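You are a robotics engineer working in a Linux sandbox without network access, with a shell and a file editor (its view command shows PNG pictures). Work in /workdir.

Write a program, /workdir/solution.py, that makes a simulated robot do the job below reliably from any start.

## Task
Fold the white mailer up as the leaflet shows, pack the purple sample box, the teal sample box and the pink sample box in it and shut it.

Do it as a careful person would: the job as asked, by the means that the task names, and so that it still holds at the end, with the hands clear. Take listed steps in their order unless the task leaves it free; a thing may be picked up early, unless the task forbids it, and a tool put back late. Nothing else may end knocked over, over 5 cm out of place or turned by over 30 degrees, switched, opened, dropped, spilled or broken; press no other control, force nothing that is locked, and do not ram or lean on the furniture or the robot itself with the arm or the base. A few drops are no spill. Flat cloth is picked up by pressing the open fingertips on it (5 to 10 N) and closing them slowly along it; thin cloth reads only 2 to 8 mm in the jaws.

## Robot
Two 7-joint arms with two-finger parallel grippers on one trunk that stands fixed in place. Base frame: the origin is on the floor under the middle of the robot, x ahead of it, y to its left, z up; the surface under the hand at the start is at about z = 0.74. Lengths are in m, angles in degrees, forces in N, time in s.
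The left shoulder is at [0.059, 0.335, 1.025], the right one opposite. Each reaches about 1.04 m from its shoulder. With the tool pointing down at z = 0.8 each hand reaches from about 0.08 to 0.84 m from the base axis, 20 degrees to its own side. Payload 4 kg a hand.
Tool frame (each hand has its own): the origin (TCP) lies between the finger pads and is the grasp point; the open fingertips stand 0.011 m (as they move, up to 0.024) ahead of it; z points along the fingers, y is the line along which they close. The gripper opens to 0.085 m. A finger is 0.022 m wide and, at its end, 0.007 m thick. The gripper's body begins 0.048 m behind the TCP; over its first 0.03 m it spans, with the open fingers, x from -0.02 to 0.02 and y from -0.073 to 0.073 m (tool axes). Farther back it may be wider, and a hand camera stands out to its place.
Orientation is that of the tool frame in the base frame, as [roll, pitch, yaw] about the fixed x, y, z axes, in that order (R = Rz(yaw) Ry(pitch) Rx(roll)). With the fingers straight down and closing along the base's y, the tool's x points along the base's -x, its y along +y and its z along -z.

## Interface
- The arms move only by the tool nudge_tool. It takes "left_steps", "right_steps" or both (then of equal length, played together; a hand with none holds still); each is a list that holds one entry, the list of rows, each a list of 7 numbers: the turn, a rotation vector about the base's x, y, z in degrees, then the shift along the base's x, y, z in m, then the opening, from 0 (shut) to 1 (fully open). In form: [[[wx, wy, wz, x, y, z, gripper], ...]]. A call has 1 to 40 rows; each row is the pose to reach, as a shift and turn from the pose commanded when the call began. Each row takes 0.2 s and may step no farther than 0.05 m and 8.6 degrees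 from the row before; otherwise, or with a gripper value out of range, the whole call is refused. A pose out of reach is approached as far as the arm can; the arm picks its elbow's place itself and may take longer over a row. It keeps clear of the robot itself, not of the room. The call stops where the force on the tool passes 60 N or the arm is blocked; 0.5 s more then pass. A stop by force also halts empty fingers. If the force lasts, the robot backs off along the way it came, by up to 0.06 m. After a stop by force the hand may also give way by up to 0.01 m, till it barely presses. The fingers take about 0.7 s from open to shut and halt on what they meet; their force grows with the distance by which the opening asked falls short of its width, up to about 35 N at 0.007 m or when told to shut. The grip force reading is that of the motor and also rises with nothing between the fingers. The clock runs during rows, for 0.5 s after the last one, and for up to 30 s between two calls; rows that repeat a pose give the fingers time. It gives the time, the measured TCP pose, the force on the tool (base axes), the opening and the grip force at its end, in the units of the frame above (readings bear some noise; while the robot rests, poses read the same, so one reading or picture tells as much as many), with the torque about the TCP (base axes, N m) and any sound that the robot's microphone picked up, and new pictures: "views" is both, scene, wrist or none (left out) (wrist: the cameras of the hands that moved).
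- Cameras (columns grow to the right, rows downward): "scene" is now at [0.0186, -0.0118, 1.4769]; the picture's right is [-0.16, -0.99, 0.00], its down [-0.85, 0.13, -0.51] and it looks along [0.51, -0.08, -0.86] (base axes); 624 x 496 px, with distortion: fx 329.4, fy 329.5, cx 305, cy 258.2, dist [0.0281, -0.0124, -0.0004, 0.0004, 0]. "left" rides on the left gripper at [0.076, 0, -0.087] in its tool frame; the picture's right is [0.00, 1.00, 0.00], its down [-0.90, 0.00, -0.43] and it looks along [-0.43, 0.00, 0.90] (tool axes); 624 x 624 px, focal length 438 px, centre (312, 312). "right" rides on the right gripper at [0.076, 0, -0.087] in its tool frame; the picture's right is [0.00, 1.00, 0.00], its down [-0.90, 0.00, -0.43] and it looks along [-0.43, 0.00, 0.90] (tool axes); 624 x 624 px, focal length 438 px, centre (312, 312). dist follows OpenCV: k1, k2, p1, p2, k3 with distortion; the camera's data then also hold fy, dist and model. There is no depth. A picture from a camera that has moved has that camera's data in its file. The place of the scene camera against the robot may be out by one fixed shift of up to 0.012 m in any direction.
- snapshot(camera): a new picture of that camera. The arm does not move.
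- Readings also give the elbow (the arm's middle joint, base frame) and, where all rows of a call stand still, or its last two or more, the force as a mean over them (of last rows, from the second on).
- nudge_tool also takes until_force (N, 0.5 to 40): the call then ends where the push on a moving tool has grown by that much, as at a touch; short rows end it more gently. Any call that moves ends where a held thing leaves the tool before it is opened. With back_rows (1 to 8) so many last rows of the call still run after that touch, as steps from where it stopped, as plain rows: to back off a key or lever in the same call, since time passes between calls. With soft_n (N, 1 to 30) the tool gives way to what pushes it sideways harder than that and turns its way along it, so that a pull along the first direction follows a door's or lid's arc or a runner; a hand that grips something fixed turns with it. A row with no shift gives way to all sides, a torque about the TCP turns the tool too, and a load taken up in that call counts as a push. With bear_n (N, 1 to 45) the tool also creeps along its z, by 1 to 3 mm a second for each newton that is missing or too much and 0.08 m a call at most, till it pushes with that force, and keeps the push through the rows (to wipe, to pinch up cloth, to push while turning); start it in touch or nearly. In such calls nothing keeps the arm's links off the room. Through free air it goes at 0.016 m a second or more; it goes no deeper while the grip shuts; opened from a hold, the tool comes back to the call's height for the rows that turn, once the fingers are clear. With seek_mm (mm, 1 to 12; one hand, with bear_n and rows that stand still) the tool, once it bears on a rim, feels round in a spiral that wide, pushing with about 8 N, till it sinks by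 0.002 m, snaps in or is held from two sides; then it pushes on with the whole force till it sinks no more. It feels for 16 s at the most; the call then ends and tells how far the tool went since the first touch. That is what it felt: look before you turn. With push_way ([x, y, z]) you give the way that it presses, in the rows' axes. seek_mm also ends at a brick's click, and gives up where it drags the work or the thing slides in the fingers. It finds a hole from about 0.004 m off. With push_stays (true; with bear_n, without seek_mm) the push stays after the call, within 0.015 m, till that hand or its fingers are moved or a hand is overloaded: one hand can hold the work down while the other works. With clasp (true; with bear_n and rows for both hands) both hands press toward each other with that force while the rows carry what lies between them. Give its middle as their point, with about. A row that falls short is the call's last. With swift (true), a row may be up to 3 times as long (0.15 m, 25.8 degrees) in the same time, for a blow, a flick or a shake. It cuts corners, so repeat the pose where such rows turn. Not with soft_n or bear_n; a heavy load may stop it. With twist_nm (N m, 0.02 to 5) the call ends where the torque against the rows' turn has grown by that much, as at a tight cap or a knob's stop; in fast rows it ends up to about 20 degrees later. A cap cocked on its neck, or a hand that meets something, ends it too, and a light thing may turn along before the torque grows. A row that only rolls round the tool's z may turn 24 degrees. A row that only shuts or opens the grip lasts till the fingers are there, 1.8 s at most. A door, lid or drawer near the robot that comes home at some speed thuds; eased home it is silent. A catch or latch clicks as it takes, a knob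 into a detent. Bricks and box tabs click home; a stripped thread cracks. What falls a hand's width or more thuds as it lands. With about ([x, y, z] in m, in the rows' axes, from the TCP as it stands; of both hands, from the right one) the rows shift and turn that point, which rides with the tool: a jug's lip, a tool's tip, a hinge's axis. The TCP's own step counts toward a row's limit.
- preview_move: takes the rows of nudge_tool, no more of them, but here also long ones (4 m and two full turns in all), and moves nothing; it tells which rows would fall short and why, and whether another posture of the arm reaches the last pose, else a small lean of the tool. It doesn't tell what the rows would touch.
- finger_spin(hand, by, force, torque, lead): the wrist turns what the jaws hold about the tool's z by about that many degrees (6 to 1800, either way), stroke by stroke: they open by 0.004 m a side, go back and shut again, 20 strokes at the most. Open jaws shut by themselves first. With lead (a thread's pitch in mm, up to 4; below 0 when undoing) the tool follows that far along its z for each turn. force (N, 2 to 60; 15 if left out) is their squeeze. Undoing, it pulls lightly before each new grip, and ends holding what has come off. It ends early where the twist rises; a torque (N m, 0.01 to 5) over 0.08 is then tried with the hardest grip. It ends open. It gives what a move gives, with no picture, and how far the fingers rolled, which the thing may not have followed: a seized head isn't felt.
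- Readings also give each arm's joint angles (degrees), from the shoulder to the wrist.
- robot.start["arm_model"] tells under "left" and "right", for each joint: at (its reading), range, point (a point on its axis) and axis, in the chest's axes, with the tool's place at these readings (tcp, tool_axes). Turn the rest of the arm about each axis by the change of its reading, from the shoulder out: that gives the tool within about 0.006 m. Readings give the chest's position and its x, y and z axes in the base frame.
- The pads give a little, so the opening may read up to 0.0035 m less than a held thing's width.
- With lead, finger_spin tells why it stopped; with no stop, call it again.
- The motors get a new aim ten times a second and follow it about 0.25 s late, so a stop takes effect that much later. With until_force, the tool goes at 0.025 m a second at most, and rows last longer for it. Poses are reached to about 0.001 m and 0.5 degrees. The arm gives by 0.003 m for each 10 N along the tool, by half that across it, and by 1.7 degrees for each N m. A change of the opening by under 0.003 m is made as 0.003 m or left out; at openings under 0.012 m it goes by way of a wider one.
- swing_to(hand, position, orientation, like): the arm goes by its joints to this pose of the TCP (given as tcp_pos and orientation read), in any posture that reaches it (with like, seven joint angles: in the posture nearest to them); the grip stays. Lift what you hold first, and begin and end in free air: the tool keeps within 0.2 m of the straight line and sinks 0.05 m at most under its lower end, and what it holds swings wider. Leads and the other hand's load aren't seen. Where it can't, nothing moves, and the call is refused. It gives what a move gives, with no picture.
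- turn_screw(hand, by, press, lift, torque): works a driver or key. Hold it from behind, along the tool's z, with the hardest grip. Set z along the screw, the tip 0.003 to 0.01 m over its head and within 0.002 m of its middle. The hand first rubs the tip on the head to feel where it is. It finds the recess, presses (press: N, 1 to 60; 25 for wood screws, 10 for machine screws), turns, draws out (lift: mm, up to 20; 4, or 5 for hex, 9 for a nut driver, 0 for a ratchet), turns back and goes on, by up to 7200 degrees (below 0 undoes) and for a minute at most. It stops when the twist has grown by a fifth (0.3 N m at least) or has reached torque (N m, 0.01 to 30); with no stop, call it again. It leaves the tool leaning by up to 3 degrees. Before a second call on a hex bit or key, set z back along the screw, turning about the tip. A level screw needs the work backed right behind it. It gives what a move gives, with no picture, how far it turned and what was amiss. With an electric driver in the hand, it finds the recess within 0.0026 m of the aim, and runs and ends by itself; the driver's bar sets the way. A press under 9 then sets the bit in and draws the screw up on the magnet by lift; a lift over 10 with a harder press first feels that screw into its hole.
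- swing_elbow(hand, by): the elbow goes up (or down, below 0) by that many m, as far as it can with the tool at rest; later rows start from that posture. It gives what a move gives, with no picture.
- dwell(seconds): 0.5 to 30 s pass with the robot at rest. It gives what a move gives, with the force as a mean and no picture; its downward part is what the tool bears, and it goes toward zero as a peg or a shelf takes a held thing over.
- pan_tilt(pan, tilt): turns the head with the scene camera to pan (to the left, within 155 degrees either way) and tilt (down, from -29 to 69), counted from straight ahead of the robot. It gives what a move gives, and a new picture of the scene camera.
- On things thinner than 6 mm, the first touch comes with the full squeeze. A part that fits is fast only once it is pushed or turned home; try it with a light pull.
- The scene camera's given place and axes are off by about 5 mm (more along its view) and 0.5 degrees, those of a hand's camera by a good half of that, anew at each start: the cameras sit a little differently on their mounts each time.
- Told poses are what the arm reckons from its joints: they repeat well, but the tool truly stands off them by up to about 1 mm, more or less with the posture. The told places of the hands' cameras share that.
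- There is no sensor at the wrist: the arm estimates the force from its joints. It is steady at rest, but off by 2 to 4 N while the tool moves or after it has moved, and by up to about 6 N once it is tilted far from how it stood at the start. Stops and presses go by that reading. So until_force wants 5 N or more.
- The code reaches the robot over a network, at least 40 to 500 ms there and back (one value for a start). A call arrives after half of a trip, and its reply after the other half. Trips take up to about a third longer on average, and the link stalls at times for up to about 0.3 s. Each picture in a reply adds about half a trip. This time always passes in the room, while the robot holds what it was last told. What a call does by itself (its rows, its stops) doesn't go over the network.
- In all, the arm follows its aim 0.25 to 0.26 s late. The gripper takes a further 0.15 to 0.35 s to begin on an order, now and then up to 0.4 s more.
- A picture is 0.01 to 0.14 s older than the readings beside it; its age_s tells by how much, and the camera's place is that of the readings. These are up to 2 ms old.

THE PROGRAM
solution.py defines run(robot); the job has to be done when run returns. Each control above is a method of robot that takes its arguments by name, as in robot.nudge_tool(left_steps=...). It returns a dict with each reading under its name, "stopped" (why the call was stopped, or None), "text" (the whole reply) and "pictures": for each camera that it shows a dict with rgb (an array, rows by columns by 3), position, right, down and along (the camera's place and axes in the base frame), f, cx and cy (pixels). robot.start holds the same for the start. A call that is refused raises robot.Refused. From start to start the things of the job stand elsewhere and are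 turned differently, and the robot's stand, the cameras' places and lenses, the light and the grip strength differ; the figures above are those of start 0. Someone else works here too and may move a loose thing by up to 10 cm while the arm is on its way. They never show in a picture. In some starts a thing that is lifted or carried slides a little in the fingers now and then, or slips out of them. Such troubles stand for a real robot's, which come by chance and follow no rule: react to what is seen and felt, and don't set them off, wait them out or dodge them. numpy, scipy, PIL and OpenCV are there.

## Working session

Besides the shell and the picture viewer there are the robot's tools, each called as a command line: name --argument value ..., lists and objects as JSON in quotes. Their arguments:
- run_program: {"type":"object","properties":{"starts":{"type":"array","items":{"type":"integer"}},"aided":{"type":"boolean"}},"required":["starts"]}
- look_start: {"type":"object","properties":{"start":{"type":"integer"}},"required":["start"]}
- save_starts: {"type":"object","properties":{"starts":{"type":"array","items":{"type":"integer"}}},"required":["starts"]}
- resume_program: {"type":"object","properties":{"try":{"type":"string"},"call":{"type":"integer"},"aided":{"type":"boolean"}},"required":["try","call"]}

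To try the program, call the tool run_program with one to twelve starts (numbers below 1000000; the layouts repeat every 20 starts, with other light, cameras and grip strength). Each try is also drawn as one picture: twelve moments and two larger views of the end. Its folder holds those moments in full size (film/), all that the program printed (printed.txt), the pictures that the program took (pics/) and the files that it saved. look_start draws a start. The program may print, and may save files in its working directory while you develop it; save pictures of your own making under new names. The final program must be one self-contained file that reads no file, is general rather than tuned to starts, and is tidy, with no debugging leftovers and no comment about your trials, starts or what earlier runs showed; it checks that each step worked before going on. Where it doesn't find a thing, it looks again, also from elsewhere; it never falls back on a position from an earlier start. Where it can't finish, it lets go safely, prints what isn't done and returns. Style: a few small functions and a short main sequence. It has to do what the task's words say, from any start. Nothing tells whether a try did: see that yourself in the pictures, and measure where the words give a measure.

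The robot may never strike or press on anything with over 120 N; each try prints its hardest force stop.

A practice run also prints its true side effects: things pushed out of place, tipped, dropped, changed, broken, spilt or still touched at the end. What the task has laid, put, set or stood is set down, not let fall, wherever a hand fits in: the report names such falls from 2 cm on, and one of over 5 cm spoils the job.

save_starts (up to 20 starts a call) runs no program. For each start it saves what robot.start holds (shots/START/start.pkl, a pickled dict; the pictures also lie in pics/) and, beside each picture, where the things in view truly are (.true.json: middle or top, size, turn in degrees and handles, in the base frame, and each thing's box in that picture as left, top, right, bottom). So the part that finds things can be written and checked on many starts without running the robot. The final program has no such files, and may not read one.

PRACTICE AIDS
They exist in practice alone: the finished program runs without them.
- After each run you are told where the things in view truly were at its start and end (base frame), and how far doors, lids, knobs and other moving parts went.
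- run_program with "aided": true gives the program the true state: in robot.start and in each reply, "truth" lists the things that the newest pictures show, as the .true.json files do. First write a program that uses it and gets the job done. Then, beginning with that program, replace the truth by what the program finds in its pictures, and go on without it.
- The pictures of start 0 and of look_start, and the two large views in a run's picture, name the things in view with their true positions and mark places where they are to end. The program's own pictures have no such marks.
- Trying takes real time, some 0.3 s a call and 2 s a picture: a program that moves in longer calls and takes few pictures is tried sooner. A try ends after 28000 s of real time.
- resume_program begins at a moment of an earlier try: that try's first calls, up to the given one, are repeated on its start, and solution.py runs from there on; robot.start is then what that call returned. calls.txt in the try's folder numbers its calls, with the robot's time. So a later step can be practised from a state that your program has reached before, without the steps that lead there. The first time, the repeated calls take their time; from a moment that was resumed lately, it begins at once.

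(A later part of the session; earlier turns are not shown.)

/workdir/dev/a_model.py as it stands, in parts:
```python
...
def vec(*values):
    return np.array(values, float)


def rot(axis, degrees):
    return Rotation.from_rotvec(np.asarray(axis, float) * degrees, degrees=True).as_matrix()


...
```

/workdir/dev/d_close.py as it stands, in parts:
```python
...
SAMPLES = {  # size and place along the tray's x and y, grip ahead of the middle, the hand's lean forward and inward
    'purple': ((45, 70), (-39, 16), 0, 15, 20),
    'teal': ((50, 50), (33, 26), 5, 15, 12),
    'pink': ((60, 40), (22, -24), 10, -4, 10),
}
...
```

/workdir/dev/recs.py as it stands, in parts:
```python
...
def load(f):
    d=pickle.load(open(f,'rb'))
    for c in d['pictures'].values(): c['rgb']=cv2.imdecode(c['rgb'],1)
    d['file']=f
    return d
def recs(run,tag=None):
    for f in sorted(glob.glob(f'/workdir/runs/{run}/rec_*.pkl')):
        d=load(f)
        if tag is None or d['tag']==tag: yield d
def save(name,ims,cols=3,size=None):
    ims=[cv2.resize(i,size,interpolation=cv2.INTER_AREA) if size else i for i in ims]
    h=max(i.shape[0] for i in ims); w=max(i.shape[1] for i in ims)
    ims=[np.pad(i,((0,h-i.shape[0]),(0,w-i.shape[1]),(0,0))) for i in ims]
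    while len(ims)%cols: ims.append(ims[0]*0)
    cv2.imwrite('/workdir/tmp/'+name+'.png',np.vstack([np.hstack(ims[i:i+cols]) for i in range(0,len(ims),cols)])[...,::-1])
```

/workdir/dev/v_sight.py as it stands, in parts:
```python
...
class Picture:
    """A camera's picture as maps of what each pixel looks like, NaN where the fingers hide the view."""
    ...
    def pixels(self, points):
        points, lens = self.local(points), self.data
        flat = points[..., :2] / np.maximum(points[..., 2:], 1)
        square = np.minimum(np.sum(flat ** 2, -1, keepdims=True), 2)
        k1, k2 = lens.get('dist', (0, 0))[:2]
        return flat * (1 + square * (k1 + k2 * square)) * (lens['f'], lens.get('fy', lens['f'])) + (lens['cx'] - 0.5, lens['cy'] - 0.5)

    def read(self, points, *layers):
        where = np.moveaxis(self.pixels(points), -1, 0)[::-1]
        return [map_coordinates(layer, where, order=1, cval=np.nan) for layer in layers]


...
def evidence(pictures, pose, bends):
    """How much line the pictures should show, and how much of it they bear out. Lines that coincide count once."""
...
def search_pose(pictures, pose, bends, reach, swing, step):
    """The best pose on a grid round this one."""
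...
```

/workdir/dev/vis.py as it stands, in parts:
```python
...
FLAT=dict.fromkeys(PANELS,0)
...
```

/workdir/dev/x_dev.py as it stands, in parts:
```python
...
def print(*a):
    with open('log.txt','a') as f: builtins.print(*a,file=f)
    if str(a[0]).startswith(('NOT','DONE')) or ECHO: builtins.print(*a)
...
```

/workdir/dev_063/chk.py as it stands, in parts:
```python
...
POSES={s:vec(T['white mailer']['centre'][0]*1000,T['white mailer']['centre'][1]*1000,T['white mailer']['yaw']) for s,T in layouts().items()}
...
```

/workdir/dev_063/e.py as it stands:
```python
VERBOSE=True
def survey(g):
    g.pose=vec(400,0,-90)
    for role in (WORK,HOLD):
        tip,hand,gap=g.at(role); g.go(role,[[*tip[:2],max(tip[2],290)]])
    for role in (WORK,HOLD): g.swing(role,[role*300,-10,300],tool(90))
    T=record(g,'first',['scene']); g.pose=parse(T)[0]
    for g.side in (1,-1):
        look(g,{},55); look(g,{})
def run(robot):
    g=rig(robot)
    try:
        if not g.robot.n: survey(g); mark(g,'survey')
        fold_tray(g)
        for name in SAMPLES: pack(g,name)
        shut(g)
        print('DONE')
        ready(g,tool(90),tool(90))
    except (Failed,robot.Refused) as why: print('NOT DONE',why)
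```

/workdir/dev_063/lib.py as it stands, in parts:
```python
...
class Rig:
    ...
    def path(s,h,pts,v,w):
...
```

```bash
cd /workdir; cat dev/d_close.py; cat dev/x_dev.py; cat dev/e.py
```

```text
# ---------------------------------------------------------------- packing

THICK = 17
SAMPLES = {  # size and place along the tray's x and y, grip ahead of the middle, the hand's lean forward and inward
    'purple': ((45, 70), (-39, 16), 0, 15, 20),
    'teal': ((50, 50), (33, 26), 5, 15, 12),
    'pink': ((60, 40), (22, -24), 10, -4, 10),
}
GRIP = 6


def grips(name, middle, yaw):
    """The ways to take a sample: the fingertips' place and the hand's turn."""
    size, _, ahead, lean, _ = SAMPLES[name]
    for turn in range(0, 360, 90 if size[0] == size[1] else 180):
        camera = yaw + turn + 270
        yield vec(*middle[:2], GRIP) + ahead * rot(Z, camera) @ X, tool(camera, lean, camera)


def awkwardness(g, tip, hand):
    """A grip is better if it is within reach, leaves the wrist unwound and keeps off the lid and the leaflet."""
    place, eased = g.to_base(WORK, tip, hand, 0)
    tilt = np.linalg.norm(rotvec(g.from_base(place, eased, 0)[1] @ hand.T))
    wound = abs(g.arms[g.name(WORK)].inverse(place, eased, 25)[6])
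    body = tip + [(100, 0, -113), (100, 0, -150), (-57, 0, -113), (0, 73, -70), (0, -73, -70), (80, 0, -190)] @ hand.T
    room = np.linalg.norm(np.maximum(abs(body) - (135, 62, 235), 0), axis=1).min()
    return tilt + max(0, wound - 150) + max(0, 45 - room) + 4 * eased[0, 0]


def pack(g, name):
    size, target, ahead, lean, inward = SAMPLES[name]
    g.side = 1
    g.side = 1 if find_sample(g, name)[0][0] > 0 else -1
    ready(g, tool(90), tool(90))
    middle, yaw = find_sample(g, name)
    tip, hand = min(grips(name, middle, yaw), key=lambda grip: awkwardness(g, *grip))
    print(name, middle, round(yaw), [round(awkwardness(g,*q)) for q in grips(name, middle, yaw)])
    g.swing(WORK, [*tip[:2], 180], hand); joints(g)
    for height in (150, 60):
        g.go(WORK, [(tip + height * Z, hand, 85)]); record(g,f'{name}{height}',[g.name(WORK)])
        middle, yaw = find_sample(g, name)
        tip, hand = max(grips(name, middle, yaw), key=lambda grip: grip[1][:, 0] @ hand[:, 0])
    g.go(WORK, [(tip + 60 * Z, hand, min(85, size[0] + 30)), tip + 17 * Z]); record(g,f'{name}17',[g.name(WORK)])
    g.go(WORK, [tip], step=8)
    g.go(WORK, [(tip, hand, size[0] - 10)], step=8); show(g,'gripped'); record(g,name+'gripped',[g.name(WORK)])
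    g.go(WORK, [tip + 30 * Z, tip + 150 * Z]); show(g,'lifted')
    outward = np.sign(target[0] * g.side)
    tilt = rot(Y, -outward * inward)
    edge = vec(target[0] * g.side - outward * size[0] / 2, target[1], CARD + 1.5)
    tip, hand = edge + tilt @ vec(outward * size[0] / 2, -ahead, GRIP), tilt @ tool(270, lean, 270)
    g.swing(WORK, [210, -40, 150], tool(270, lean, 270)); joints(g)
    g.go(WORK, [([tip[0], -40, 125], hand)]); show(g,'carried'); record(g,name+'carried',[g.name(WORK)])
    g.go(WORK, [tip + vec(-6 * outward, -8, 85), tip + vec(0, -3, 25)])
    g.go(WORK, [tip], step=5); show(g,'down')
    g.go(WORK, [(tip + outward * X, hand, size[0] + 6)])
    g.go(WORK, [tip - 20 * hand[:, 2]], step=5)
    g.go(WORK, [tip - 80 * hand[:, 2], [0, -30, 150]]); record(g,name+'placed',[g.name(WORK)])
    g.go(WORK, [([100, -30, 200], tool(235))])
    look(g, {}); inside(g); mark(g,name)


# ---------------------------------------------------------------- shutting

def steady(g, hand):
    """Keep the tray from sliding: the holding hand bears on the far ridge, clear of the lid's way."""
    holder = tool(180, 25, 180)
    ready(g, hand, holder)
    g.go(HOLD, [([-110, -20, 110], holder, 40), [-93, -20, 72]])
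    g.go(HOLD, [[-93, -20, 47]], step=6); show(g,'steady',(HOLD,))


def behind_wing(bend):
    hand = blend(bend, [(0, 0, 18, 0), (60, 0, 20, -3), (110, 10, 14, -14), (160, 20, 5, -30)])
    bends = {'back': 89, 'lid': 10 * np.cos(np.radians(bend)), 'right wing': bend}
    return against('right wing', bends, (121, 172), hand), hand


def fold_wing(g):
    tip, hand = behind_wing(-25)
    steady(g, hand)
    g.go(WORK, [tip + vec(70, 0, 50), tip + 35 * X, tip] + [behind_wing(bend) for bend in range(-15, 166, 9)])
    g.wait(4)
    g.go(WORK, [behind_wing(bend) for bend in range(160, 109, -10)] + [behind_wing(110)[0] - 25 * Y, [110, -50, 150]])


def on_flap(lid, tuck, spot):
    """The fingertips bear on the tuck flap: on its edge while it points up, else with a corner on its face."""
    bends = {'back': 90, 'lid': lid, 'tuck': tuck}
    if lid + tuck < 90:
        return spot_on('tuck', bends, 0, 288) + 3 * Y
    return spot_on('tuck', bends, 0, spot) - 11 * Y


def crease_flap(g):
    """Bow the upright lid forward by the flap's edge, and press along the lid till the flap buckles over."""
    steady(g, tool(90))
    top = on_flap(g.bend('back') + g.bend('lid') - 90, g.bend('tuck'), 274)
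    g.go(WORK, [[200, 40, 270], top + 35 * Z, top + 6 * Z])
    g.go(WORK, [top - 4 * Z], step=3); show(g,'edge')
    path = [(4, 2, 4), (8, 5, 4), (9, 15, 4), (10, 25, 4), (11, 40, 2), (12, 60, 2), (12, 76, 2), (12, 88, 2), (10, 106, 2)]
    g.go(WORK, [on_flap(lid, tuck, 274) - depth * Z for lid, tuck, depth in path if tuck > g.bend('tuck')], step=4)
    g.wait(4)
    g.go(WORK, [on_flap(10, tuck, 274) for tuck in (95, 80)] + [[0, -20, 245]], step=10)


def on_lid(lid):
    return against('lid', {'back': 90, 'lid': lid}, (0, np.interp(lid, [20, 80], [212, 208])), tool(90))


def crease_lid(g):
    steady(g, tool(90))
    arc = [on_lid(lid) for lid in np.linspace(g.bend('lid') - 12, 86, 20)]
    g.go(WORK, [[200, 40, 250], [*arc[0][:2], 245]] + arc)
    g.wait(4); show(g,'lid down')
    g.go(WORK, [on_lid(lid) for lid in range(80, 44, -5)] + [on_lid(45) + 35 * Z])


def tuck_in(g):
    """Push the flap back under the lid till its edge is past the front wall, and draw it down behind that."""
    steady(g, tool(90))
    first = on_flap(g.bend('lid'), g.bend('tuck'), 268)
    path = [(60, 72), (60, 85), (58, 98), (55, 106), (54, 114), (59, 114), (65, 113), (70, 108)]
    g.go(WORK, [first + vec(120, 0, 65), first + 45 * Z, first + 5 * Z])
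    g.go(WORK, [first] + [on_flap(*bends, 268) for bends in path], step=5); show(g,'in')
    g.go(WORK, [g.at(WORK)[0] + vec(0, -15, 3), [0, -80, 160]], step=10)


def press_lid(g):
    ready(g, tool(90), tool(90))
    g.go(WORK, [[0, -20, 170], on_lid(60) + 10 * Z])
    g.go(WORK, [on_lid(lid) for lid in range(60, 91, 5)] + [on_lid(90) - 4 * Z], step=5)
    g.wait(4); show(g,'pressed')
    g.go(WORK, [on_lid(90) + 60 * Z])


def shut(g):
    for g.side in (-1, 1):
        until(g, lambda: g.bend('right wing') > 89, fold_wing, right_wing=97)
    g.side = nearer_side(g, 0, 0)
    until(g, lambda: g.bend('tuck') > 50, crease_flap, tuck=61, lid=4)
    until(g, lambda: g.bend('lid') > 42, crease_lid, lid=50)
    until(g, lambda: g.bend('tuck') > 85, tuck_in, lid=72, tuck=101)
    until(g, lambda: g.bend('lid') > 87, press_lid, lid=91, tuck=89)

# ---- development aids
import pickle,base64,builtins
def print(*a):
    with open('log.txt','a') as f: builtins.print(*a,file=f)
    if str(a[0]).startswith(('NOT','DONE')) or ECHO: builtins.print(*a)
ECHO=False
np.set_printoptions(precision=1,suppress=True,linewidth=200)
TN={'front wall':'front','back wall':'back','tuck flap':'tuck'}
def tname(n):
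    n=n[13:]; return TN.get(n,n.replace(' wall top',' top').replace(' wall','').replace('lid wing','wing'))
def abbr(n): return ''.join(w[0] for w in n.split()).upper() if ' ' in n else n
THINGS={}; VERBOSE=False
def parse(T):
    B={tname(n):t['now'] for n,t in T.items() if n.startswith('white mailer ') and 'now' in t}
    m=T.get('white mailer'); new=None
    if m:
        for n,t in T.items():
            if n.endswith(' ear') and n.split()[-2] not in B:
                a=np.array(t['axis']); a=a*np.sign(a[2]) if abs(a[2])>.3 else None
                if a is not None: B[n.split()[-2]]=np.degrees(np.arctan2(a[2],a@rot(Z,m['yaw'])[:,1]*(1 if 'back' in n else -1)))
        new=vec(m['centre'][0]*1000,m['centre'][1]*1000,m['yaw'])
    for side in HANDS.values():
        t=T.get(f'white mailer {side} wall top'); u=T.get(f'white mailer {side} inner wall')
        if side+' outer' not in B and m and (t or u):
            q=rot(Z,-m['yaw'])@(np.array((t or u)['pivot'])-m['centre'])*1000
            if not t: q-=7*vec(np.sign(q[0])*np.cos(np.radians(50+B.get(side+' top',40))),0,np.sin(np.radians(50+B.get(side+' top',40))))*(q[2]<58)+vec(-6.9*np.sign(q[0]),0,0)*(q[2]>=58)
            B[side+' outer']=np.degrees(np.arctan2(q[2],abs(q[0])-88.2))
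    P=[(np.array(T['white mailer '+n]['pivot'][:2])*1000,q) for n,q in (('left outer wall',(-88.3,0)),('right outer wall',(88.3,0)),('front wall',(0,-56.5)),('back wall',(0,56.4))) if 'white mailer '+n in T]
    ax=[np.degrees(np.arctan2(*(np.array(T['white mailer '+n]['axis'][:2])[::-1])))+d for n,d in (('left outer wall',-90),('right outer wall',90),('front wall',180),('back wall',0)) if 'white mailer '+n in T]
    if m:
        P+=[(new[:2].copy(),(0,0))]
        if ax: new[2]+=np.clip(np.mean([(a-new[2]+180)%360-180 for a in ax]),-.5,.5)*0.6
    elif ax: new=vec(0,0,np.mean([(a+270)%360-360+90 for a in ax])-0)
    if new is not None: new[:2]=np.mean([p-rot(Z,new[2])[:2,:2]@q for p,q in P],0)
    return new,B
def tell(g,tag,new,B,T):
    old=g.__dict__.setdefault('told',{}); m=T.get('white mailer',{})
    print('  T',tag,new,f"t{m.get('tilt')}" if m.get('tilt') else '',' '.join(f"{abbr(n)}={v:.0f}" for n,v in sorted(B.items()) if abs(v-old.get(n,0))>1.5)); old.update({n:v for n,v in B.items() if abs(v-old.get(n,0))>1.5})
def truth(g,tag=''):
    if not VERBOSE: return
    T={t['name']:t for t in g.robot.snapshot(camera='scene').get('truth') or []}
    if T: tell(g,tag,*parse(T),T)
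def record(g,tag,cams,extra=None):
    T={}; P={}
    for c in cams:
        r=g.robot.snapshot(camera=c); P[c]=dict(r['pictures'][c]); P[c]['rgb']=cv2.imencode('.png',np.ascontiguousarray(P[c]['rgb']))[1]
        T.update({t['name']:t for t in r.get('truth') or []})
    THINGS.update(T)
    pickle.dump(dict(tag=tag,pictures=P,truth=T,pose=g.pose,bends=dict(g.bends),side=g.side,extra=extra,hands={h:g.reading(h) for h in HANDS.values()}),open(f'rec_{g.robot.n:04d}.pkl','wb'))
    return T
def view(g, role):
    return vec(role * 150, -70, 300), leaning(90 - role * 70, role * 14, -12)
def look(g,expected):
    ready(g, view(g,WORK)[1], view(g,HOLD)[1])
    for role in (WORK,HOLD): g.go(role,[(*view(g,role),85)])
    T=record(g,'look',['scene','left','right'],expected); new,B=parse(T); tell(g,f"look {g.reply['clock']:.0f}s",new,B,T)
    g.bends.update(expected); g.bends.update(B)
    if new is not None: g.pose=new
def find_sample(g, name):
    t=THINGS[name+' sample box']
    turn, origin = g.frame()
    long = turn.T @ rot(Z, t['yaw'])[:,0]
    size = SAMPLES[name][0]
    return turn.T @ (np.array(t['centre'])*1000 - origin), np.degrees(np.arctan2(long[1], long[0])) + (90 if size[1] > size[0] else 0)
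def inside(g):
    o=''
    for n in SAMPLES:
        t=THINGS.get(n+' sample box')
        if t:
            q=rot(Z,-g.pose[2])@(np.array(t['centre'])*1000-vec(*g.pose[:2],740))
            if abs(q[0])<100 and abs(q[1])<70: o+=f" {n} {q} {round((t['yaw']-g.pose[2]+90)%180-90)} t{t['tilt']}"
    print('  IN',o)
def show(g,tag='',roles=(WORK,)):
    print(f"   [{g.reply['clock']:.0f}] {tag}",*[f"{g.name(r)[0].upper()} p{g.tip(r)} e{g.tip(r)-g.at(r)[0]} F{g.force(r)} g{g.opening(r):.0f}" for r in roles])
def joints(g): print('   q',np.round(g.reply[g.name(WORK)+'_joint angles']).astype(int))
class Loud:
    def __init__(s,r): s.r=r; s.start=r.start; s.Refused=r.Refused; s.n=0
    def __getattr__(s,k):
        def f(**a):
            r=getattr(s.r,k)(**a); s.n+=1
            extra=[l for l in r['text'].split('\n') if l.strip() and not l.startswith(('clock','left_','right_','chest','head','left joints','right joints','left joint','right joint')) and 'swing' not in l[:12]]
            extra=[l for l in extra if not l.startswith('stops so far')]
            if extra and k not in('snapshot','preview_move'): print(f'   ! {s.n} {k}',' | '.join(extra).replace('the commanded pose is now the measured one','RESET').replace('the held thing left the tool','LEFT').replace('approached as far as the arm can','')[:200])
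            return r
        return f
def rig(robot):
    resumed='arm_model' not in robot.start or robot.start['clock']>0
    if 'arm_model' not in robot.start: robot.start['arm_model']=ARM_MODEL
    g=Rig(Loud(robot))
    if resumed and STATE:
        d=pickle.loads(base64.b64decode(STATE)); g.robot.n=d.pop('n'); THINGS.update(d.pop('things',{})); g.__dict__.update(d)
    return g
def mark(g,tag):
    d={k:v for k,v in g.__dict__.items() if k not in('robot','reply','arms')}; d['n']=g.robot.n; d['things']={k:v for k,v in THINGS.items() if 'sample' in k}
    open('states.txt','a').write(f"{tag} {g.robot.n} {base64.b64encode(pickle.dumps(d)).decode()}\n")
    print(f'## {tag} {g.robot.n}')
ARM_MODEL={'left': {'at': [-6.16, 29.62, -39.26, 81.16, 18.81, 75.91, 145.96], 'range': [[-175.0, 175.0], [-126.0, 126.0], [-175.0, 175.0], [2.0, 145.0], [-175.0, 175.0], [-117.0, 117.0], [-175.0, 175.0]], 'point': [[0.06, 0.33, -0.1284], [0.0594, 0.3353, 0.0], [0.1621, 0.3528, 0.1829], [0.2625, 0.3587, 0.3678], [0.4271, 0.2404, 0.3188], [0.5122, 0.1828, 0.2929], [0.5119, 0.1828, 0.1255]], 'axis': [[0.0, 0.0, -1.0], [-0.1073, 0.9942, 0.0], [0.4914, 0.053, 0.8693], [0.464, 0.8288, -0.3128], [0.8038, -0.5423, -0.2445], [0.5593, 0.829, -0.0001], [-0.001, 0.0006, -1.0]], 'slides': [False, False, False, False, False, False, False], 'tcp': [0.5118, 0.1828, -0.0166], 'tool_axes': [[-1.0, -0.0006, 0.001], [-0.0006, 1.0, 0.0006], [-0.001, 0.0006, -1.0]]}, 'right': {'at': [-14.08, 31.9, -50.1, 84.35, 24.77, 75.3, 141.96], 'range': [[-175.0, 175.0], [-126.0, 126.0], [-175.0, 175.0], [2.0, 145.0], [-175.0, 175.0], [-117.0, 117.0], [-175.0, 175.0]], 'point': [[0.06, -0.33, -0.1284], [0.0587, -0.3352, 0.0], [0.165, -0.3684, 0.1786], [0.2698, -0.3905, 0.3598], [0.4256, -0.2613, 0.3095], [0.5061, -0.198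, 0.2826], [0.506, -0.1978, 0.1151]], 'axis': [[0.0, 0.0, 1.0], [0.2432, 0.97, 0.0], [-0.5126, 0.1285, -0.8489], [-0.4757, 0.7806, 0.4054], [-0.7618, -0.596, 0.2538], [-0.6162, 0.7876, 0.0003], [0.0001, -0.0002, 1.0]], 'slides': [False, False, False, False, False, False, False], 'tcp': [0.506, -0.1978, -0.0269], 'tool_axes': [[-1.0, 0.0, 0.0001], [0.0, 1.0, 0.0002], [-0.0001, 0.0002, -1.0]]}}
VERBOSE=False
def survey(g):
    g.pose=vec(400,0,-90)
    for role in (WORK,HOLD):
        tip,hand,gap=g.at(role); g.go(role,[[*tip[:2],max(tip[2],290)]])
    for role in (WORK,HOLD): g.swing(role,[role*300,-10,300],tool(90))
    T=record(g,'first',['scene']); g.pose=parse(T)[0]
    for role in (WORK,HOLD):
        for camera in (role*-20+90-role*40, role*-20+90+role*140):
            g.swing(role,[role*240,-10,300],tool(camera))
            g.go(role,[(vec(0,50,300)+20*rot(Z,camera)@X,tool(camera),85)]); record(g,'cal',[g.name(role)])
            g.go(role,[[role*240,-10,300]])
        park(g,role)
    look(g,{})
def run(robot):
    g=rig(robot)
    try:
        if not g.robot.n: survey(g); mark(g,'survey')
        fold_tray(g)
        for name in SAMPLES: pack(g,name)
        shut(g)
        print('DONE')
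        ready(g,tool(90),tool(90))
    except (Failed,robot.Refused) as why: print('NOT DONE',why)
```

```bash
cd /workdir; for f in vis recs dry samp; do echo "--- $f"; cat dev/$f.py; done; cat dev/py dev/lg dev/res; cat /tmp/f.py /tmp/g.py; ls runs | tail -20; ls runs/065_start21 | head -80; df -h . | tail -1
```

```text
--- vis
from recs import *
import time, solution as S
from solution import *
from builtins import print
np.set_printoptions(precision=1,suppress=True,linewidth=200)
FLAT=dict.fromkeys(PANELS,0)
def draw(p,pose,bends,z=1.5,crop=None):
    im=cv2.resize(p.data['rgb'],None,fx=z,fy=z,interpolation=cv2.INTER_CUBIC)
    for l,c in zip(lines_in_view(p,*frames(pose,bends)),((0,255,255),(255,0,0))):
        for u in (p.pixels(l[2])+.5)*z-.5: cv2.circle(im,tuple(np.int32(u*16)),16,c,-1,cv2.LINE_AA,4)
    return im[:int(480*z)]
def calib(run,verbose=True):
    R=list(recs(run)); M={h:np.zeros(6) for h in('left','right','scene')}
    C=[d for d in R if d['tag']=='cal']+[d for d in R if d['tag']=='look'][:1 if any(d['tag']=='cal' for d in R) else 4]
    P=[Picture(c,M[h],True) for d in C for h,c in d['pictures'].items() if h!='scene']
    true=parse(C[-1]['truth'])[0]; t=time.time()
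    pose=search_pose(P,true+[9,-7,2],FLAT,24,6,6)
    pose,_=refine(P,pose,FLAT,[M['left'],M['right']],(10,8,6,4,3,2,2))
    if verbose: print(run,'err',pose-true,'L',M['left'][:3],M['left'][3:]*10,'R',M['right'][:3],M['right'][3:]*10,f'{evidence(P,pose,FLAT)} {time.time()-t:.1f}s')
    return R,M,P,pose
def truth_of(d):
    p,B=parse(d['truth']); return p,B
def follow(run,show=None,lo=0,hi=99,cams=('left','right')):
    R,M,P,pose=calib(run); bends=dict(FLAT); ims=[]
    L=[d for d in R if d['tag']=='look']
    if run<'065': L=L[3:]
    for i,d in enumerate(L):
        if i==0 or i>hi: continue
        P=[Picture(c,M[h],True) for h,c in d['pictures'].items() if h!='scene']; t=time.time()
        if i==lo: pose,bends=d['pose'],dict(d['bends'])
        if i<lo: continue
        pose,bends,q=track(P,pose,bends,d['extra'],28)
        tp,B=truth_of(d)
        e=np.r_[rot(Z,-tp[2])[:2,:2]@(pose-tp)[:2],(pose-tp)[2]]
        print(f'{i:2d} q{q:.2f} {time.time()-t:.0f}s',e,' '.join(f"{abbr(n)}={v:.0f}{bends[n]-v:+.1f}" for n,v in B.items() if abs(bends[n]-v)>2.5 or n in d['extra'] and (abs(bends[n]-v)>1 or n in('front','back'))))
        if show and i in show: ims+=[draw(p,pose,bends) for p in P]
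    if ims: save('a',ims,2)
--- recs
import pickle,glob,sys,cv2,numpy as np
sys.path.insert(0,'/workdir')
def load(f):
    d=pickle.load(open(f,'rb'))
    for c in d['pictures'].values(): c['rgb']=cv2.imdecode(c['rgb'],1)
    d['file']=f
    return d
def recs(run,tag=None):
    for f in sorted(glob.glob(f'/workdir/runs/{run}/rec_*.pkl')):
        d=load(f)
        if tag is None or d['tag']==tag: yield d
def save(name,ims,cols=3,size=None):
    ims=[cv2.resize(i,size,interpolation=cv2.INTER_AREA) if size else i for i in ims]
    h=max(i.shape[0] for i in ims); w=max(i.shape[1] for i in ims)
    ims=[np.pad(i,((0,h-i.shape[0]),(0,w-i.shape[1]),(0,0))) for i in ims]
    while len(ims)%cols: ims.append(ims[0]*0)
    cv2.imwrite('/workdir/tmp/'+name+'.png',np.vstack([np.hstack(ims[i:i+cols]) for i in range(0,len(ims),cols)])[...,::-1])
--- dry
from chk import *
import solution as S
class Fake:
    class Refused(Exception): pass
    start={'arm_model':ARM_MODEL,'chest position':[0,0,1.0248],'clock':0}
    for h,y in(('left',.18),('right',-.19)): start.update({h+'_tcp_pos':[.5,y,1],h+'_orientation':[180,0,180],h+'_finger_gap':.085})
class Dry(Rig):
    def go(s,role,points,step=40,**o):
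        n=s.name(role); arm=s.arms[n]; orig=arm.eased; tilts=[]
        def spy(tip,hand):
            e=orig(tip,hand); tilts.append((np.linalg.norm(rotvec(e@hand.T)),np.linalg.norm(tip-333*hand[:,2]-arm.points[1]))); return e
        arm.eased=spy; rows=s.rows(role,points,step); del arm.eased
        s.ncall+=1
        for i,r in enumerate(rows):
            t=tilts[min(i,len(tilts)-1)]
            s.log.append(dict(tilt=t[0],span=t[1],role=role,call=s.ncall,name=n,pose=(*s.from_base(*r),r[2]),row=r))
        *s.aim[n],s.gap[n]=rows[-1]
    def swing(s,role,tip,hand,swivel=25): s.aim[s.name(role)]=s.to_base(role,vec(*tip),hand,s.gap[s.name(role)])
    def wait(s,t): pass
    def opening(s,role): return 9
    def force(s,role): return vec(15,-15,40)
    def tip(s,role): return s.at(role)[0]
S.truth=S.show=S.mark=S.joints=lambda *a,**k:None
def make(s,side,shift=0,bends={}):
    p=POSES[s]; g=Dry(Fake()); g.pose=p+np.r_[shift*rot(Z,p[2])[:2,1],0]; g.side=side; g.ncall=0; g.log=[]
    for role in(1,-1): g.swing(role,[230*role,-10,180],tool(90))
    for k,v in bends.items(): g.bends[g.real(k)]=v
    return g
def clear(g,bends,panels,lim=8,role=None):
    W={}
    for i,l in enumerate(g.log):
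        if role and l['role']!=role: continue
        tip,hand,gap=l['pose']
        for tag,G in body(gap):
            P=G@hand.T+tip
            for n in panels:
                T,t=placed(n,bends); L=(P-t)@T
                a=-within(PANELS[n][3],L); b=np.abs(L[:,2]-1.5)-1.5
                d=np.where((a>0)&(b>0),np.hypot(a,b),np.maximum(a,b)).min()
                k=('W' if l['role']==1 else 'H',tag,n,l['call'])
                if d<min(lim,W.get(k,(1e9,))[0]): W[k]=(d,tip)
    return W
def tilts(steps,shift=lambda s:0,only=None):
    print('   ',' '.join(f'{n[:9]:>9}' for n,*_ in steps))
    for s in POSES:
        if only and s not in only: continue
        o=[]
        for n,side,f,b in steps:
            g=make(s,1,shift(s)); g=make(s,side(g) if callable(side) else side,shift(s),b); f(g)
            L=[(l['tilt'],l['span'],l['name'],l['role']) for l in g.log if l['pose'][0][2]<140 or n[:4] in('wing','flap','lid')]
            t=max(L); o.append(f"{t[0]:.0f}{'n' if t[1]<400 else 'f'}{'W' if t[3]==1 else 'H'}" if t[0]>2.5 else '.')
        if set(o)!={'.'}: print(f'{s:3d}',' '.join(f'{x:>9}' for x in o),POSES[s],shift(s))
def brief(W):
    o={}
    for k,v in W.items(): o[k[:3]]=min(o.get(k[:3],(1e9,)),(round(v[0]),k[3],tuple(v[1].round().astype(int).tolist())))
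    return '; '.join(f"{a}-{b}-{c} {v[0]}@{v[1]}{v[2]}" for (a,b,c),v in o.items())
--- samp
from dry import *
import pickle,glob
LAY=layouts()
def boxes(s):
    T=LAY[s]; p=POSES[s]; o={}
    for n in SAMPLES:
        t=T.get(n+' sample box')
        if not t: continue
        c=rot(Z,-p[2])@(np.array(t['centre'])*1000-vec(*p[:2],740)); R=rot(Z,t['yaw']-p[2])[:2,:2]
        o[n]=np.array([c[:2]+R@(a*t['size'][0]*500,b*t['size'][1]*500) for a,b in((-1,-1),(1,-1),(1,1),(-1,1))])
    return o
def dist(poly,P):
    a=poly; b=np.roll(poly,-1,0); d=b-a
    t=np.clip(((P[:,None,:2]-a)*d).sum(-1)/(d*d).sum(-1),0,1)
    D=np.linalg.norm(P[:,None,:2]-a-t[...,None]*d,axis=-1).min(1)
    return np.where(within(poly,P)>0,0,D)
if __name__=='__main__':
  for s in POSES:
    B=boxes(s); out=[]
    card=np.vstack([np.linspace(a,b,30) for n in PANELS for a,b in zip(PANELS[n][3],np.roll(PANELS[n][3],-1,0))])
    g=make(s,1); fs=-nearer_side(g,40,-120); near=nearer_side(g,250,245)
    for nm,side,f,b in [('front',fs,raise_front,{}),('lift',near,lift_back,{}),('push',near,push_back,{'back':37}),('earR',1,fold_ears,{}),('earL',-1,fold_ears,{}),('sideR',1,raise_side,{}),('sideL',-1,raise_side,{})]:
        g=make(s,side,0,b); g.force=lambda r:vec(np.nan,np.nan,np.nan); f(g); W={}
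        for l in g.log:
            tip,hand,gap=l['pose']
            if tip[2]>60: continue
            P=np.vstack([G@hand.T+tip for t,G in body(gap)[:2]])*[side,1,1]; P=P[P[:,2]<45]
            if not len(P): continue
            for n,poly in B.items():
                d=np.hypot(dist(poly,P),np.maximum(P[:,2]-17,0)).min()
                if d<W.get(n,(12,))[0]: W[n]=(d,l['role'],tip)
        out+=[f"{nm}:{n[:2]}{v[0]:.0f}{'W' if v[1]==1 else 'H'}{tuple(v[2].round().astype(int).tolist())}" for n,v in W.items()]
    print(s,' '.join(f"{n[:2]}{tuple(p.mean(0).round().astype(int).tolist())}d{dist(p,card).min():.0f}" for n,p in B.items()),'|',' '.join(out))
#!/bin/sh
cd /workdir; (echo "import sys; sys.path.insert(0,'/workdir/dev')"; cat) > /tmp/_c.py; python3 /tmp/_c.py
#!/bin/sh
# dev/lg RUN FROM TO : compact log
sed -n "${2:-1},${3:-999}p" /workdir/runs/$1/log.txt | grep -v "LEFT; RESET$" | sed 's/  */ /g; s/\[ /[/g; s/ \]/]/g; s/nudge_tool //' | cut -c1-150
#!/bin/sh
# dev/res RUNDIR TAG [N]: embed the state saved at that mark
cd /workdir; grep "^$2 $3" runs/$1/states.txt | tail -1 | awk '{print "STATE=\"" $3 "\""}' > dev/state.py; grep "^$2 $3" runs/$1/states.txt | tail -1 | cut -d' ' -f1,2
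import sys; sys.path.insert(0,'/workdir/dev')
from vis import *
for r in sys.argv[1:]: follow(r)
import sys; sys.path.insert(0,'/workdir/dev')
from vis import *
run,mode=sys.argv[1:3]; R,M,P,pose=calib(run); L=[d for d in R if d['tag']=='look']; rng=np.random.default_rng(0)
for i,d in enumerate(L[:-1]):
    P=[Picture(c,M[h],True) for h,c in d['pictures'].items() if h!='scene']; tp,B=truth_of(d); b={**d['bends'],**d['extra'],**B}; t=time.time()
    if mode=='noeffect':
        ex=L[i+1]['extra']
        if not ex: continue
        pose,bends,q=track(P,tp+[6,-9,2],b,ex,28); o=list(ex)[0]
    else:
        if i%2: continue
        a=rng.uniform(0,6.3); st=tp+[100*np.cos(a),100*np.sin(a),rng.uniform(-8,8)]
        o=f"narrow q{track(P,st,b,d['extra'],28)[2]:.2f}"; t=time.time()
        pose,bends,q=track(P,st,b,d['extra'],120)
    print(f'{i:2d} {o} q{q:.2f} {time.time()-t:.0f}s',pose-tp,' '.join(f"{abbr(n)}={v:.0f}{bends[n]-v:+.1f}" for n,v in b.items() if abs(bends[n]-v)>3.5))
if mode=='noeffect': follow(run,lo=len(L)-3)
054_start0
055_start0
056_start0
057_start0
058_start0
059_start0
060_start11
060_start18
060_start2
060_start5
061_start11
062_start2
063_start0
063_start11
063_start2
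063_start5
064_start2
065_start21
065_start33
065_start39
calls.txt
film
film.png
log.txt
pics
printed.txt
rec_0005.pkl
rec_0008.pkl
rec_0012.pkl
rec_0018.pkl
rec_0022.pkl
rec_0034.pkl
rec_0057.pkl
rec_0080.pkl
rec_0104.pkl
rec_0126.pkl
rec_0148.pkl
rec_0184.pkl
rec_0220.pkl
rec_0241.pkl
rec_0266.pkl
rec_0306.pkl
rec_0331.pkl
rec_0369.pkl
rec_0376.pkl
rec_0378.pkl
rec_0380.pkl
rec_0383.pkl
rec_0387.pkl
rec_0393.pkl
rec_0403.pkl
rec_0410.pkl
rec_0412.pkl
rec_0414.pkl
rec_0417.pkl
rec_0421.pkl
rec_0427.pkl
rec_0437.pkl
rec_0444.pkl
rec_0446.pkl
rec_0448.pkl
rec_0451.pkl
rec_0455.pkl
rec_0461.pkl
rec_0471.pkl
rec_0490.pkl
rec_0508.pkl
rec_0530.pkl
rec_0549.pkl
rec_0568.pkl
rec_0585.pkl
solution.py
states.txt
/dev/vda        252G  3.2G   78G   4% /
```

View /workdir/start0/pics/000_scene.png

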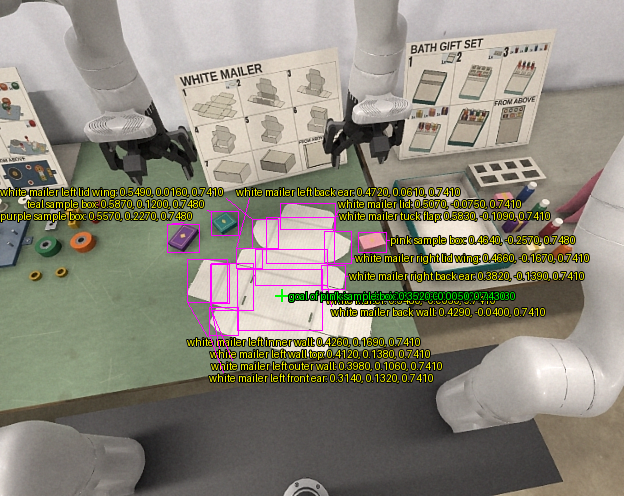

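```bash
cd /workdir; dev/mk dev/e.py; cat dev/layouts.py; cat > /tmp/h.py <<'EOF'
import sys; sys.path.insert(0,'/workdir/dev')
from vis import *
from chk import POSES
for s in map(int,sys.argv[1:]):
    d=pickle.load(open(f'/workdir/shots/{s}/start.pkl','rb'))
    p=Picture(d['pictures']['scene'],np.zeros(6)); t=time.time()
    pose=search_pose([p],vec(450,0,-90),FLAT,280,44,14)
    t1=time.time()-t
    p2=search_pose([p],pose,FLAT,16,6,4)
    e=evidence([p],p2,FLAT)
    print(s,pose-POSES[s],p2-POSES[s],e,f'{e[1]/(e[0]+10):.2f} {t1:.1f}s',d['head pan, tilt'])
EOF
OMP_NUM_THREADS=1 python3 /tmp/h.py 0 1 2 3 4 5 6 7 8 9 > /tmp/o1 & OMP_NUM_THREADS=1 python3 /tmp/h.py 10 11 12 13 14 15 16 17 18 19 > /tmp/o2; wait; cat /tmp/o1 /tmp/o2
```

```text
import json,glob,numpy as np
def layouts():
    L={}
    for s in range(20):
        T={}
        for f in glob.glob(f'/workdir/shots/{s}/pics/*.true.json'):
            d=json.load(open(f)); d=d if isinstance(d,list) else d['things']
            for t in d: T[t['name']]=t
        L[s]=T
    return L
if __name__=='__main__':
    for s,T in layouts().items():
        m=T.get('white mailer')
        if not m: print(s,'no mailer',list(T)); continue
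        a=np.radians(m['yaw']); R=np.array([[np.cos(a),np.sin(a)],[-np.sin(a),np.cos(a)]])
        o=''
        for n in ('purple','teal','pink'):
            t=T.get(n+' sample box')
            o+=f" {n} "+(str((R@(np.array(t['centre'][:2])-m['centre'][:2])*1000).round().astype(int).tolist())+f" {(t['yaw']-m['yaw']+90)%180-90:.0f}" if t else '-')
        print(s,m['centre'][:2],m['yaw'],o)
0 [  4.  -11.    2.4] [ 4.  -3.  -0.4] [67.9 58.3] 0.75 0.4s [-9.0, 59.2]
1 [10.  -2.  -1.8] [6.  2.  0.2] [54.8 49. ] 0.76 0.3s [-0.2, 60.9]
2 [-1.   6.   1.6] [-1.  10.   0.4] [59.7 41.5] 0.60 0.3s [9.5, 53.9]
3 [13.  -9.   1.2] [ 1. -5.  0.] [68.6 54.7] 0.70 0.3s [-4.1, 64.0]
4 [ 2.  -5.  -0.8] [-2.  -1.  -0.4] [65.9 59.9] 0.79 0.4s [2.3, 65.6]
5 [ 21.  -12.    3.2] [17.   0.   0.4] [64.5 42.6] 0.57 0.3s [9.8, 49.1]
6 [ 16.  -20.    0.6] [ 16.  -12.   -0.6] [62.1 38.9] 0.54 0.4s [-12.3, 63.9]
7 [ 5.   3.  -2.4] [ 1.  -5.  -0.4] [64.4 58.5] 0.79 0.4s [2.6, 64.8]
8 [  7. -11.  -1.] [11.  -3.  -0.6] [58.  52.5] 0.77 0.3s [6.9, 61.1]
9 [4.  1.  1.2] [4. 1. 0.] [65.5 58.8] 0.78 0.3s [9.5, 58.7]
10 [ 23.  -12.   -0.8] [15.  -8.  -0.4] [61.5 55.3] 0.77 0.4s [9.7, 63.5]
11 [ 6.   8.  -1.4] [ 6.  12.   0.6] [58.9 48.7] 0.71 0.3s [4.0, 50.7]
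12 [12.  14.   2.2] [ 4. 10.  1.] [60.1 46.3] 0.66 0.3s [20.9, 55.7]
13 [  3.  -10.    0.8] [  3.  -10.   -0.4] [51.8 46.4] 0.75 0.4s [-7.2, 66.1]
14 [6.  0.  1.6] [6.  4.  0.4] [61.7 44.6] 0.62 0.3s [5.3, 52.6]
15 [ 3.  11.  -3.6] [ 3. 11.  0.] [61.6 41.7] 0.58 0.3s [19.0, 57.5]
16 [-1.  -2.  -0.2] [ 3.   6.  -1.4] [65.6 59.6] 0.79 0.3s [16.6, 62.8]
17 [ 5.  -1.   1.4] [5.  7.  0.2] [64.4 55. ] 0.74 0.3s [9.8, 55.5]
18 [-2.   0.  -0.8] [-2.  -4.  -0.4] [67. 61.] 0.79 0.3s [8.4, 59.7]
19 [3.  6.  0.8] [-1.   6.  -0.4] [58.3 39.1] 0.57 0.3s [9.8, 51.9]
```

```bash
cd /workdir; dev/py <<'EOF'
from recs import *
R=list(recs('065_start33'))
print([(i,d['tag']) for i,d in enumerate(R)])
i0=[i for i,d in enumerate(R) if d['tag']=='purple150'][0]
ims=[c['rgb'] for c in R[i0-1]['pictures'].values()]
for d in R[i0:i0+7]+R[i0+7:i0+9]: ims+=[c['rgb'] for h,c in d['pictures'].items() if h!='scene']
save('a',ims[:12],4,(440,440))
EOF
```

```text
[(0, 'first'), (1, 'cal'), (2, 'cal'), (3, 'cal'), (4, 'cal'), (5, 'look'), (6, 'look'), (7, 'look'), (8, 'look'), (9, 'look'), (10, 'look'), (11, 'look'), (12, 'look'), (13, 'look'), (14, 'look'), (15, 'look'), (16, 'look'), (17, 'purple150'), (18, 'purple60'), (19, 'purple17'), (20, 'purplegripped'), (21, 'purplecarried'), (22, 'purpleplaced'), (23, 'look'), (24, 'teal150'), (25, 'teal60'), (26, 'teal17'), (27, 'tealgripped'), (28, 'tealcarried'), (29, 'tealplaced'), (30, 'look'), (31, 'pink150'), (32, 'pink60'), (33, 'pink17'), (34, 'pinkgripped'), (35, 'pinkcarried'), (36, 'pinkplaced'), (37, 'look'), (38, 'look'), (39, 'look'), (40, 'look'), (41, 'look'), (42, 'look'), (43, 'look')]
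```

View /workdir/tmp/a.png

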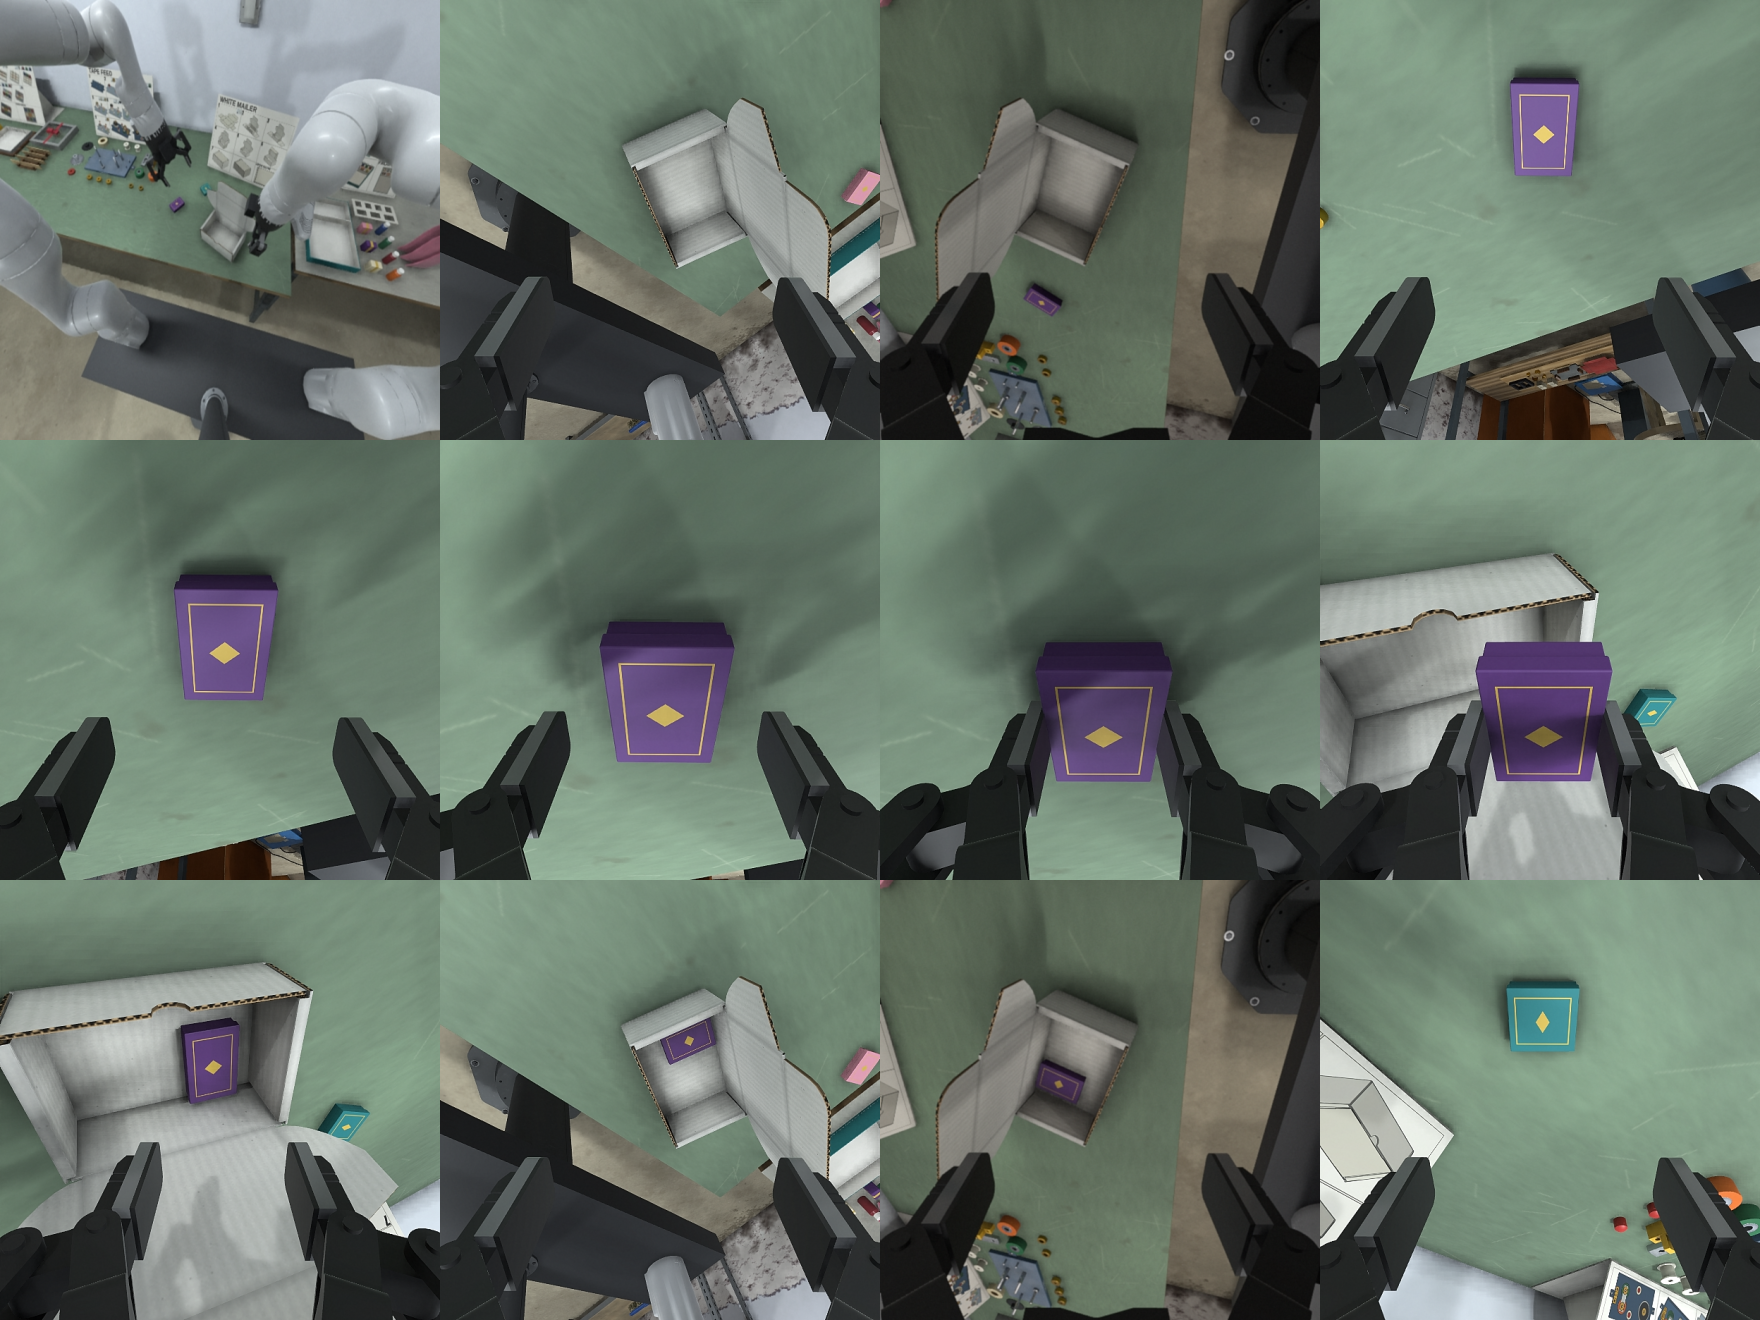

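```bash
cd /workdir; dev/py <<'EOF'
from vis import *
import json,collections
C=collections.defaultdict(list)
def add(tag,cam,data,T):
    try: p=Picture(data,np.zeros(6))
    except Failed: print('no table',tag); return
    for n in SAMPLES:
        t=T.get(n+' sample box')
        if not t or t.get('tilt',0)>3: continue
        c=np.array(t['centre'])*1000+[0,0,8.5]; R=rot(Z,t['yaw'])
        pts=np.array([c+R@[a*t['size'][0]*270,b*t['size'][1]*200,0] for a in(-1,1) for b in(-1,1)])
        if cam=='scene':
            if 'box' not in t: continue
            l,tp,r,b=t['box']; u=p.pixels(c); off=np.array([(l+r)/2,(tp+b)/2])-p.pixels(c-[0,0,8.5])-.5
            w=(p.pixels(pts)+off).T[::-1]; v=[map_coordinates(L,w,order=1,cval=np.nan) for L in (p.green,p.brown,p.light)]
        else: v=p.read(pts,p.green,p.brown,p.light)
        v=np.array(v)
        if np.isnan(v).any(): continue
        C[n,cam=='scene'].append((*np.median(v,1),tag))
for s in range(20):
    d=pickle.load(open(f'/workdir/shots/{s}/start.pkl','rb'))
    for cam,data in d['pictures'].items():
        f=glob.glob(f'/workdir/shots/{s}/pics/*{cam}*.true.json')[0]; j=json.load(open(f)); j=j if isinstance(j,list) else j['things']
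        add(f'{s}{cam}',cam,data,{t['name']:t for t in j})
for run in sorted(glob.glob('/workdir/runs/06[35]*')):
    for d in recs(run.split('/')[-1]):
        if d['tag'][-2:] in('50','60','17'):
            for cam,data in d['pictures'].items(): add(run[-7:]+d['tag'],cam,data,{k:v for k,v in d['truth'].items() if k.startswith(d['tag'][:4])})
np.set_printoptions(precision=2)
for k,v in sorted(C.items()):
    a=np.array([x[:3] for x in v]); print(k,len(a))
    for i,nm in enumerate('gbl'): print('   ',nm,np.percentile(a[:,i],[0,5,15,50,85,95,100]))
EOF
```

```text
('pink', False) 37
    g [-0.28 -0.27 -0.26 -0.25 -0.24 -0.23 -0.21]
    b [0.19 0.2  0.21 0.22 0.24 0.24 0.25]
    l [0.56 0.99 1.1  1.2  1.24 1.33 1.41]
('pink', True) 19
    g [-0.26 -0.25 -0.25 -0.24 -0.22 -0.19 -0.05]
    b [0.09 0.19 0.22 0.23 0.25 0.25 0.26]
    l [0.23 0.92 1.02 1.09 1.15 1.17 1.18]
('purple', False) 37
    g [-0.53 -0.51 -0.5  -0.48 -0.44 -0.39 -0.37]
    b [-0.27 -0.27 -0.26 -0.26 -0.24 -0.23 -0.22]
    l [0.41 0.45 0.48 0.55 0.61 0.63 0.66]
('purple', True) 20
    g [-0.5  -0.5  -0.49 -0.48 -0.47 -0.45 -0.36]
    b [-0.24 -0.23 -0.23 -0.22 -0.21 -0.2  -0.11]
    l [0.44 0.47 0.51 0.54 0.58 0.59 0.59]
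('teal', False) 39
    g [0.04 0.25 0.29 0.37 0.39 0.4  0.41]
    b [-0.91 -0.89 -0.88 -0.85 -0.62 -0.24  0.01]
    l [0.29 0.78 0.84 0.92 0.99 1.05 1.12]
('teal', True) 20
    g [0.32 0.33 0.34 0.35 0.36 0.36 0.37]
    b [-0.77 -0.77 -0.74 -0.69 -0.66 -0.65 -0.61]
    l [0.82 0.84 0.86 0.94 0.98 1.   1.03]
```

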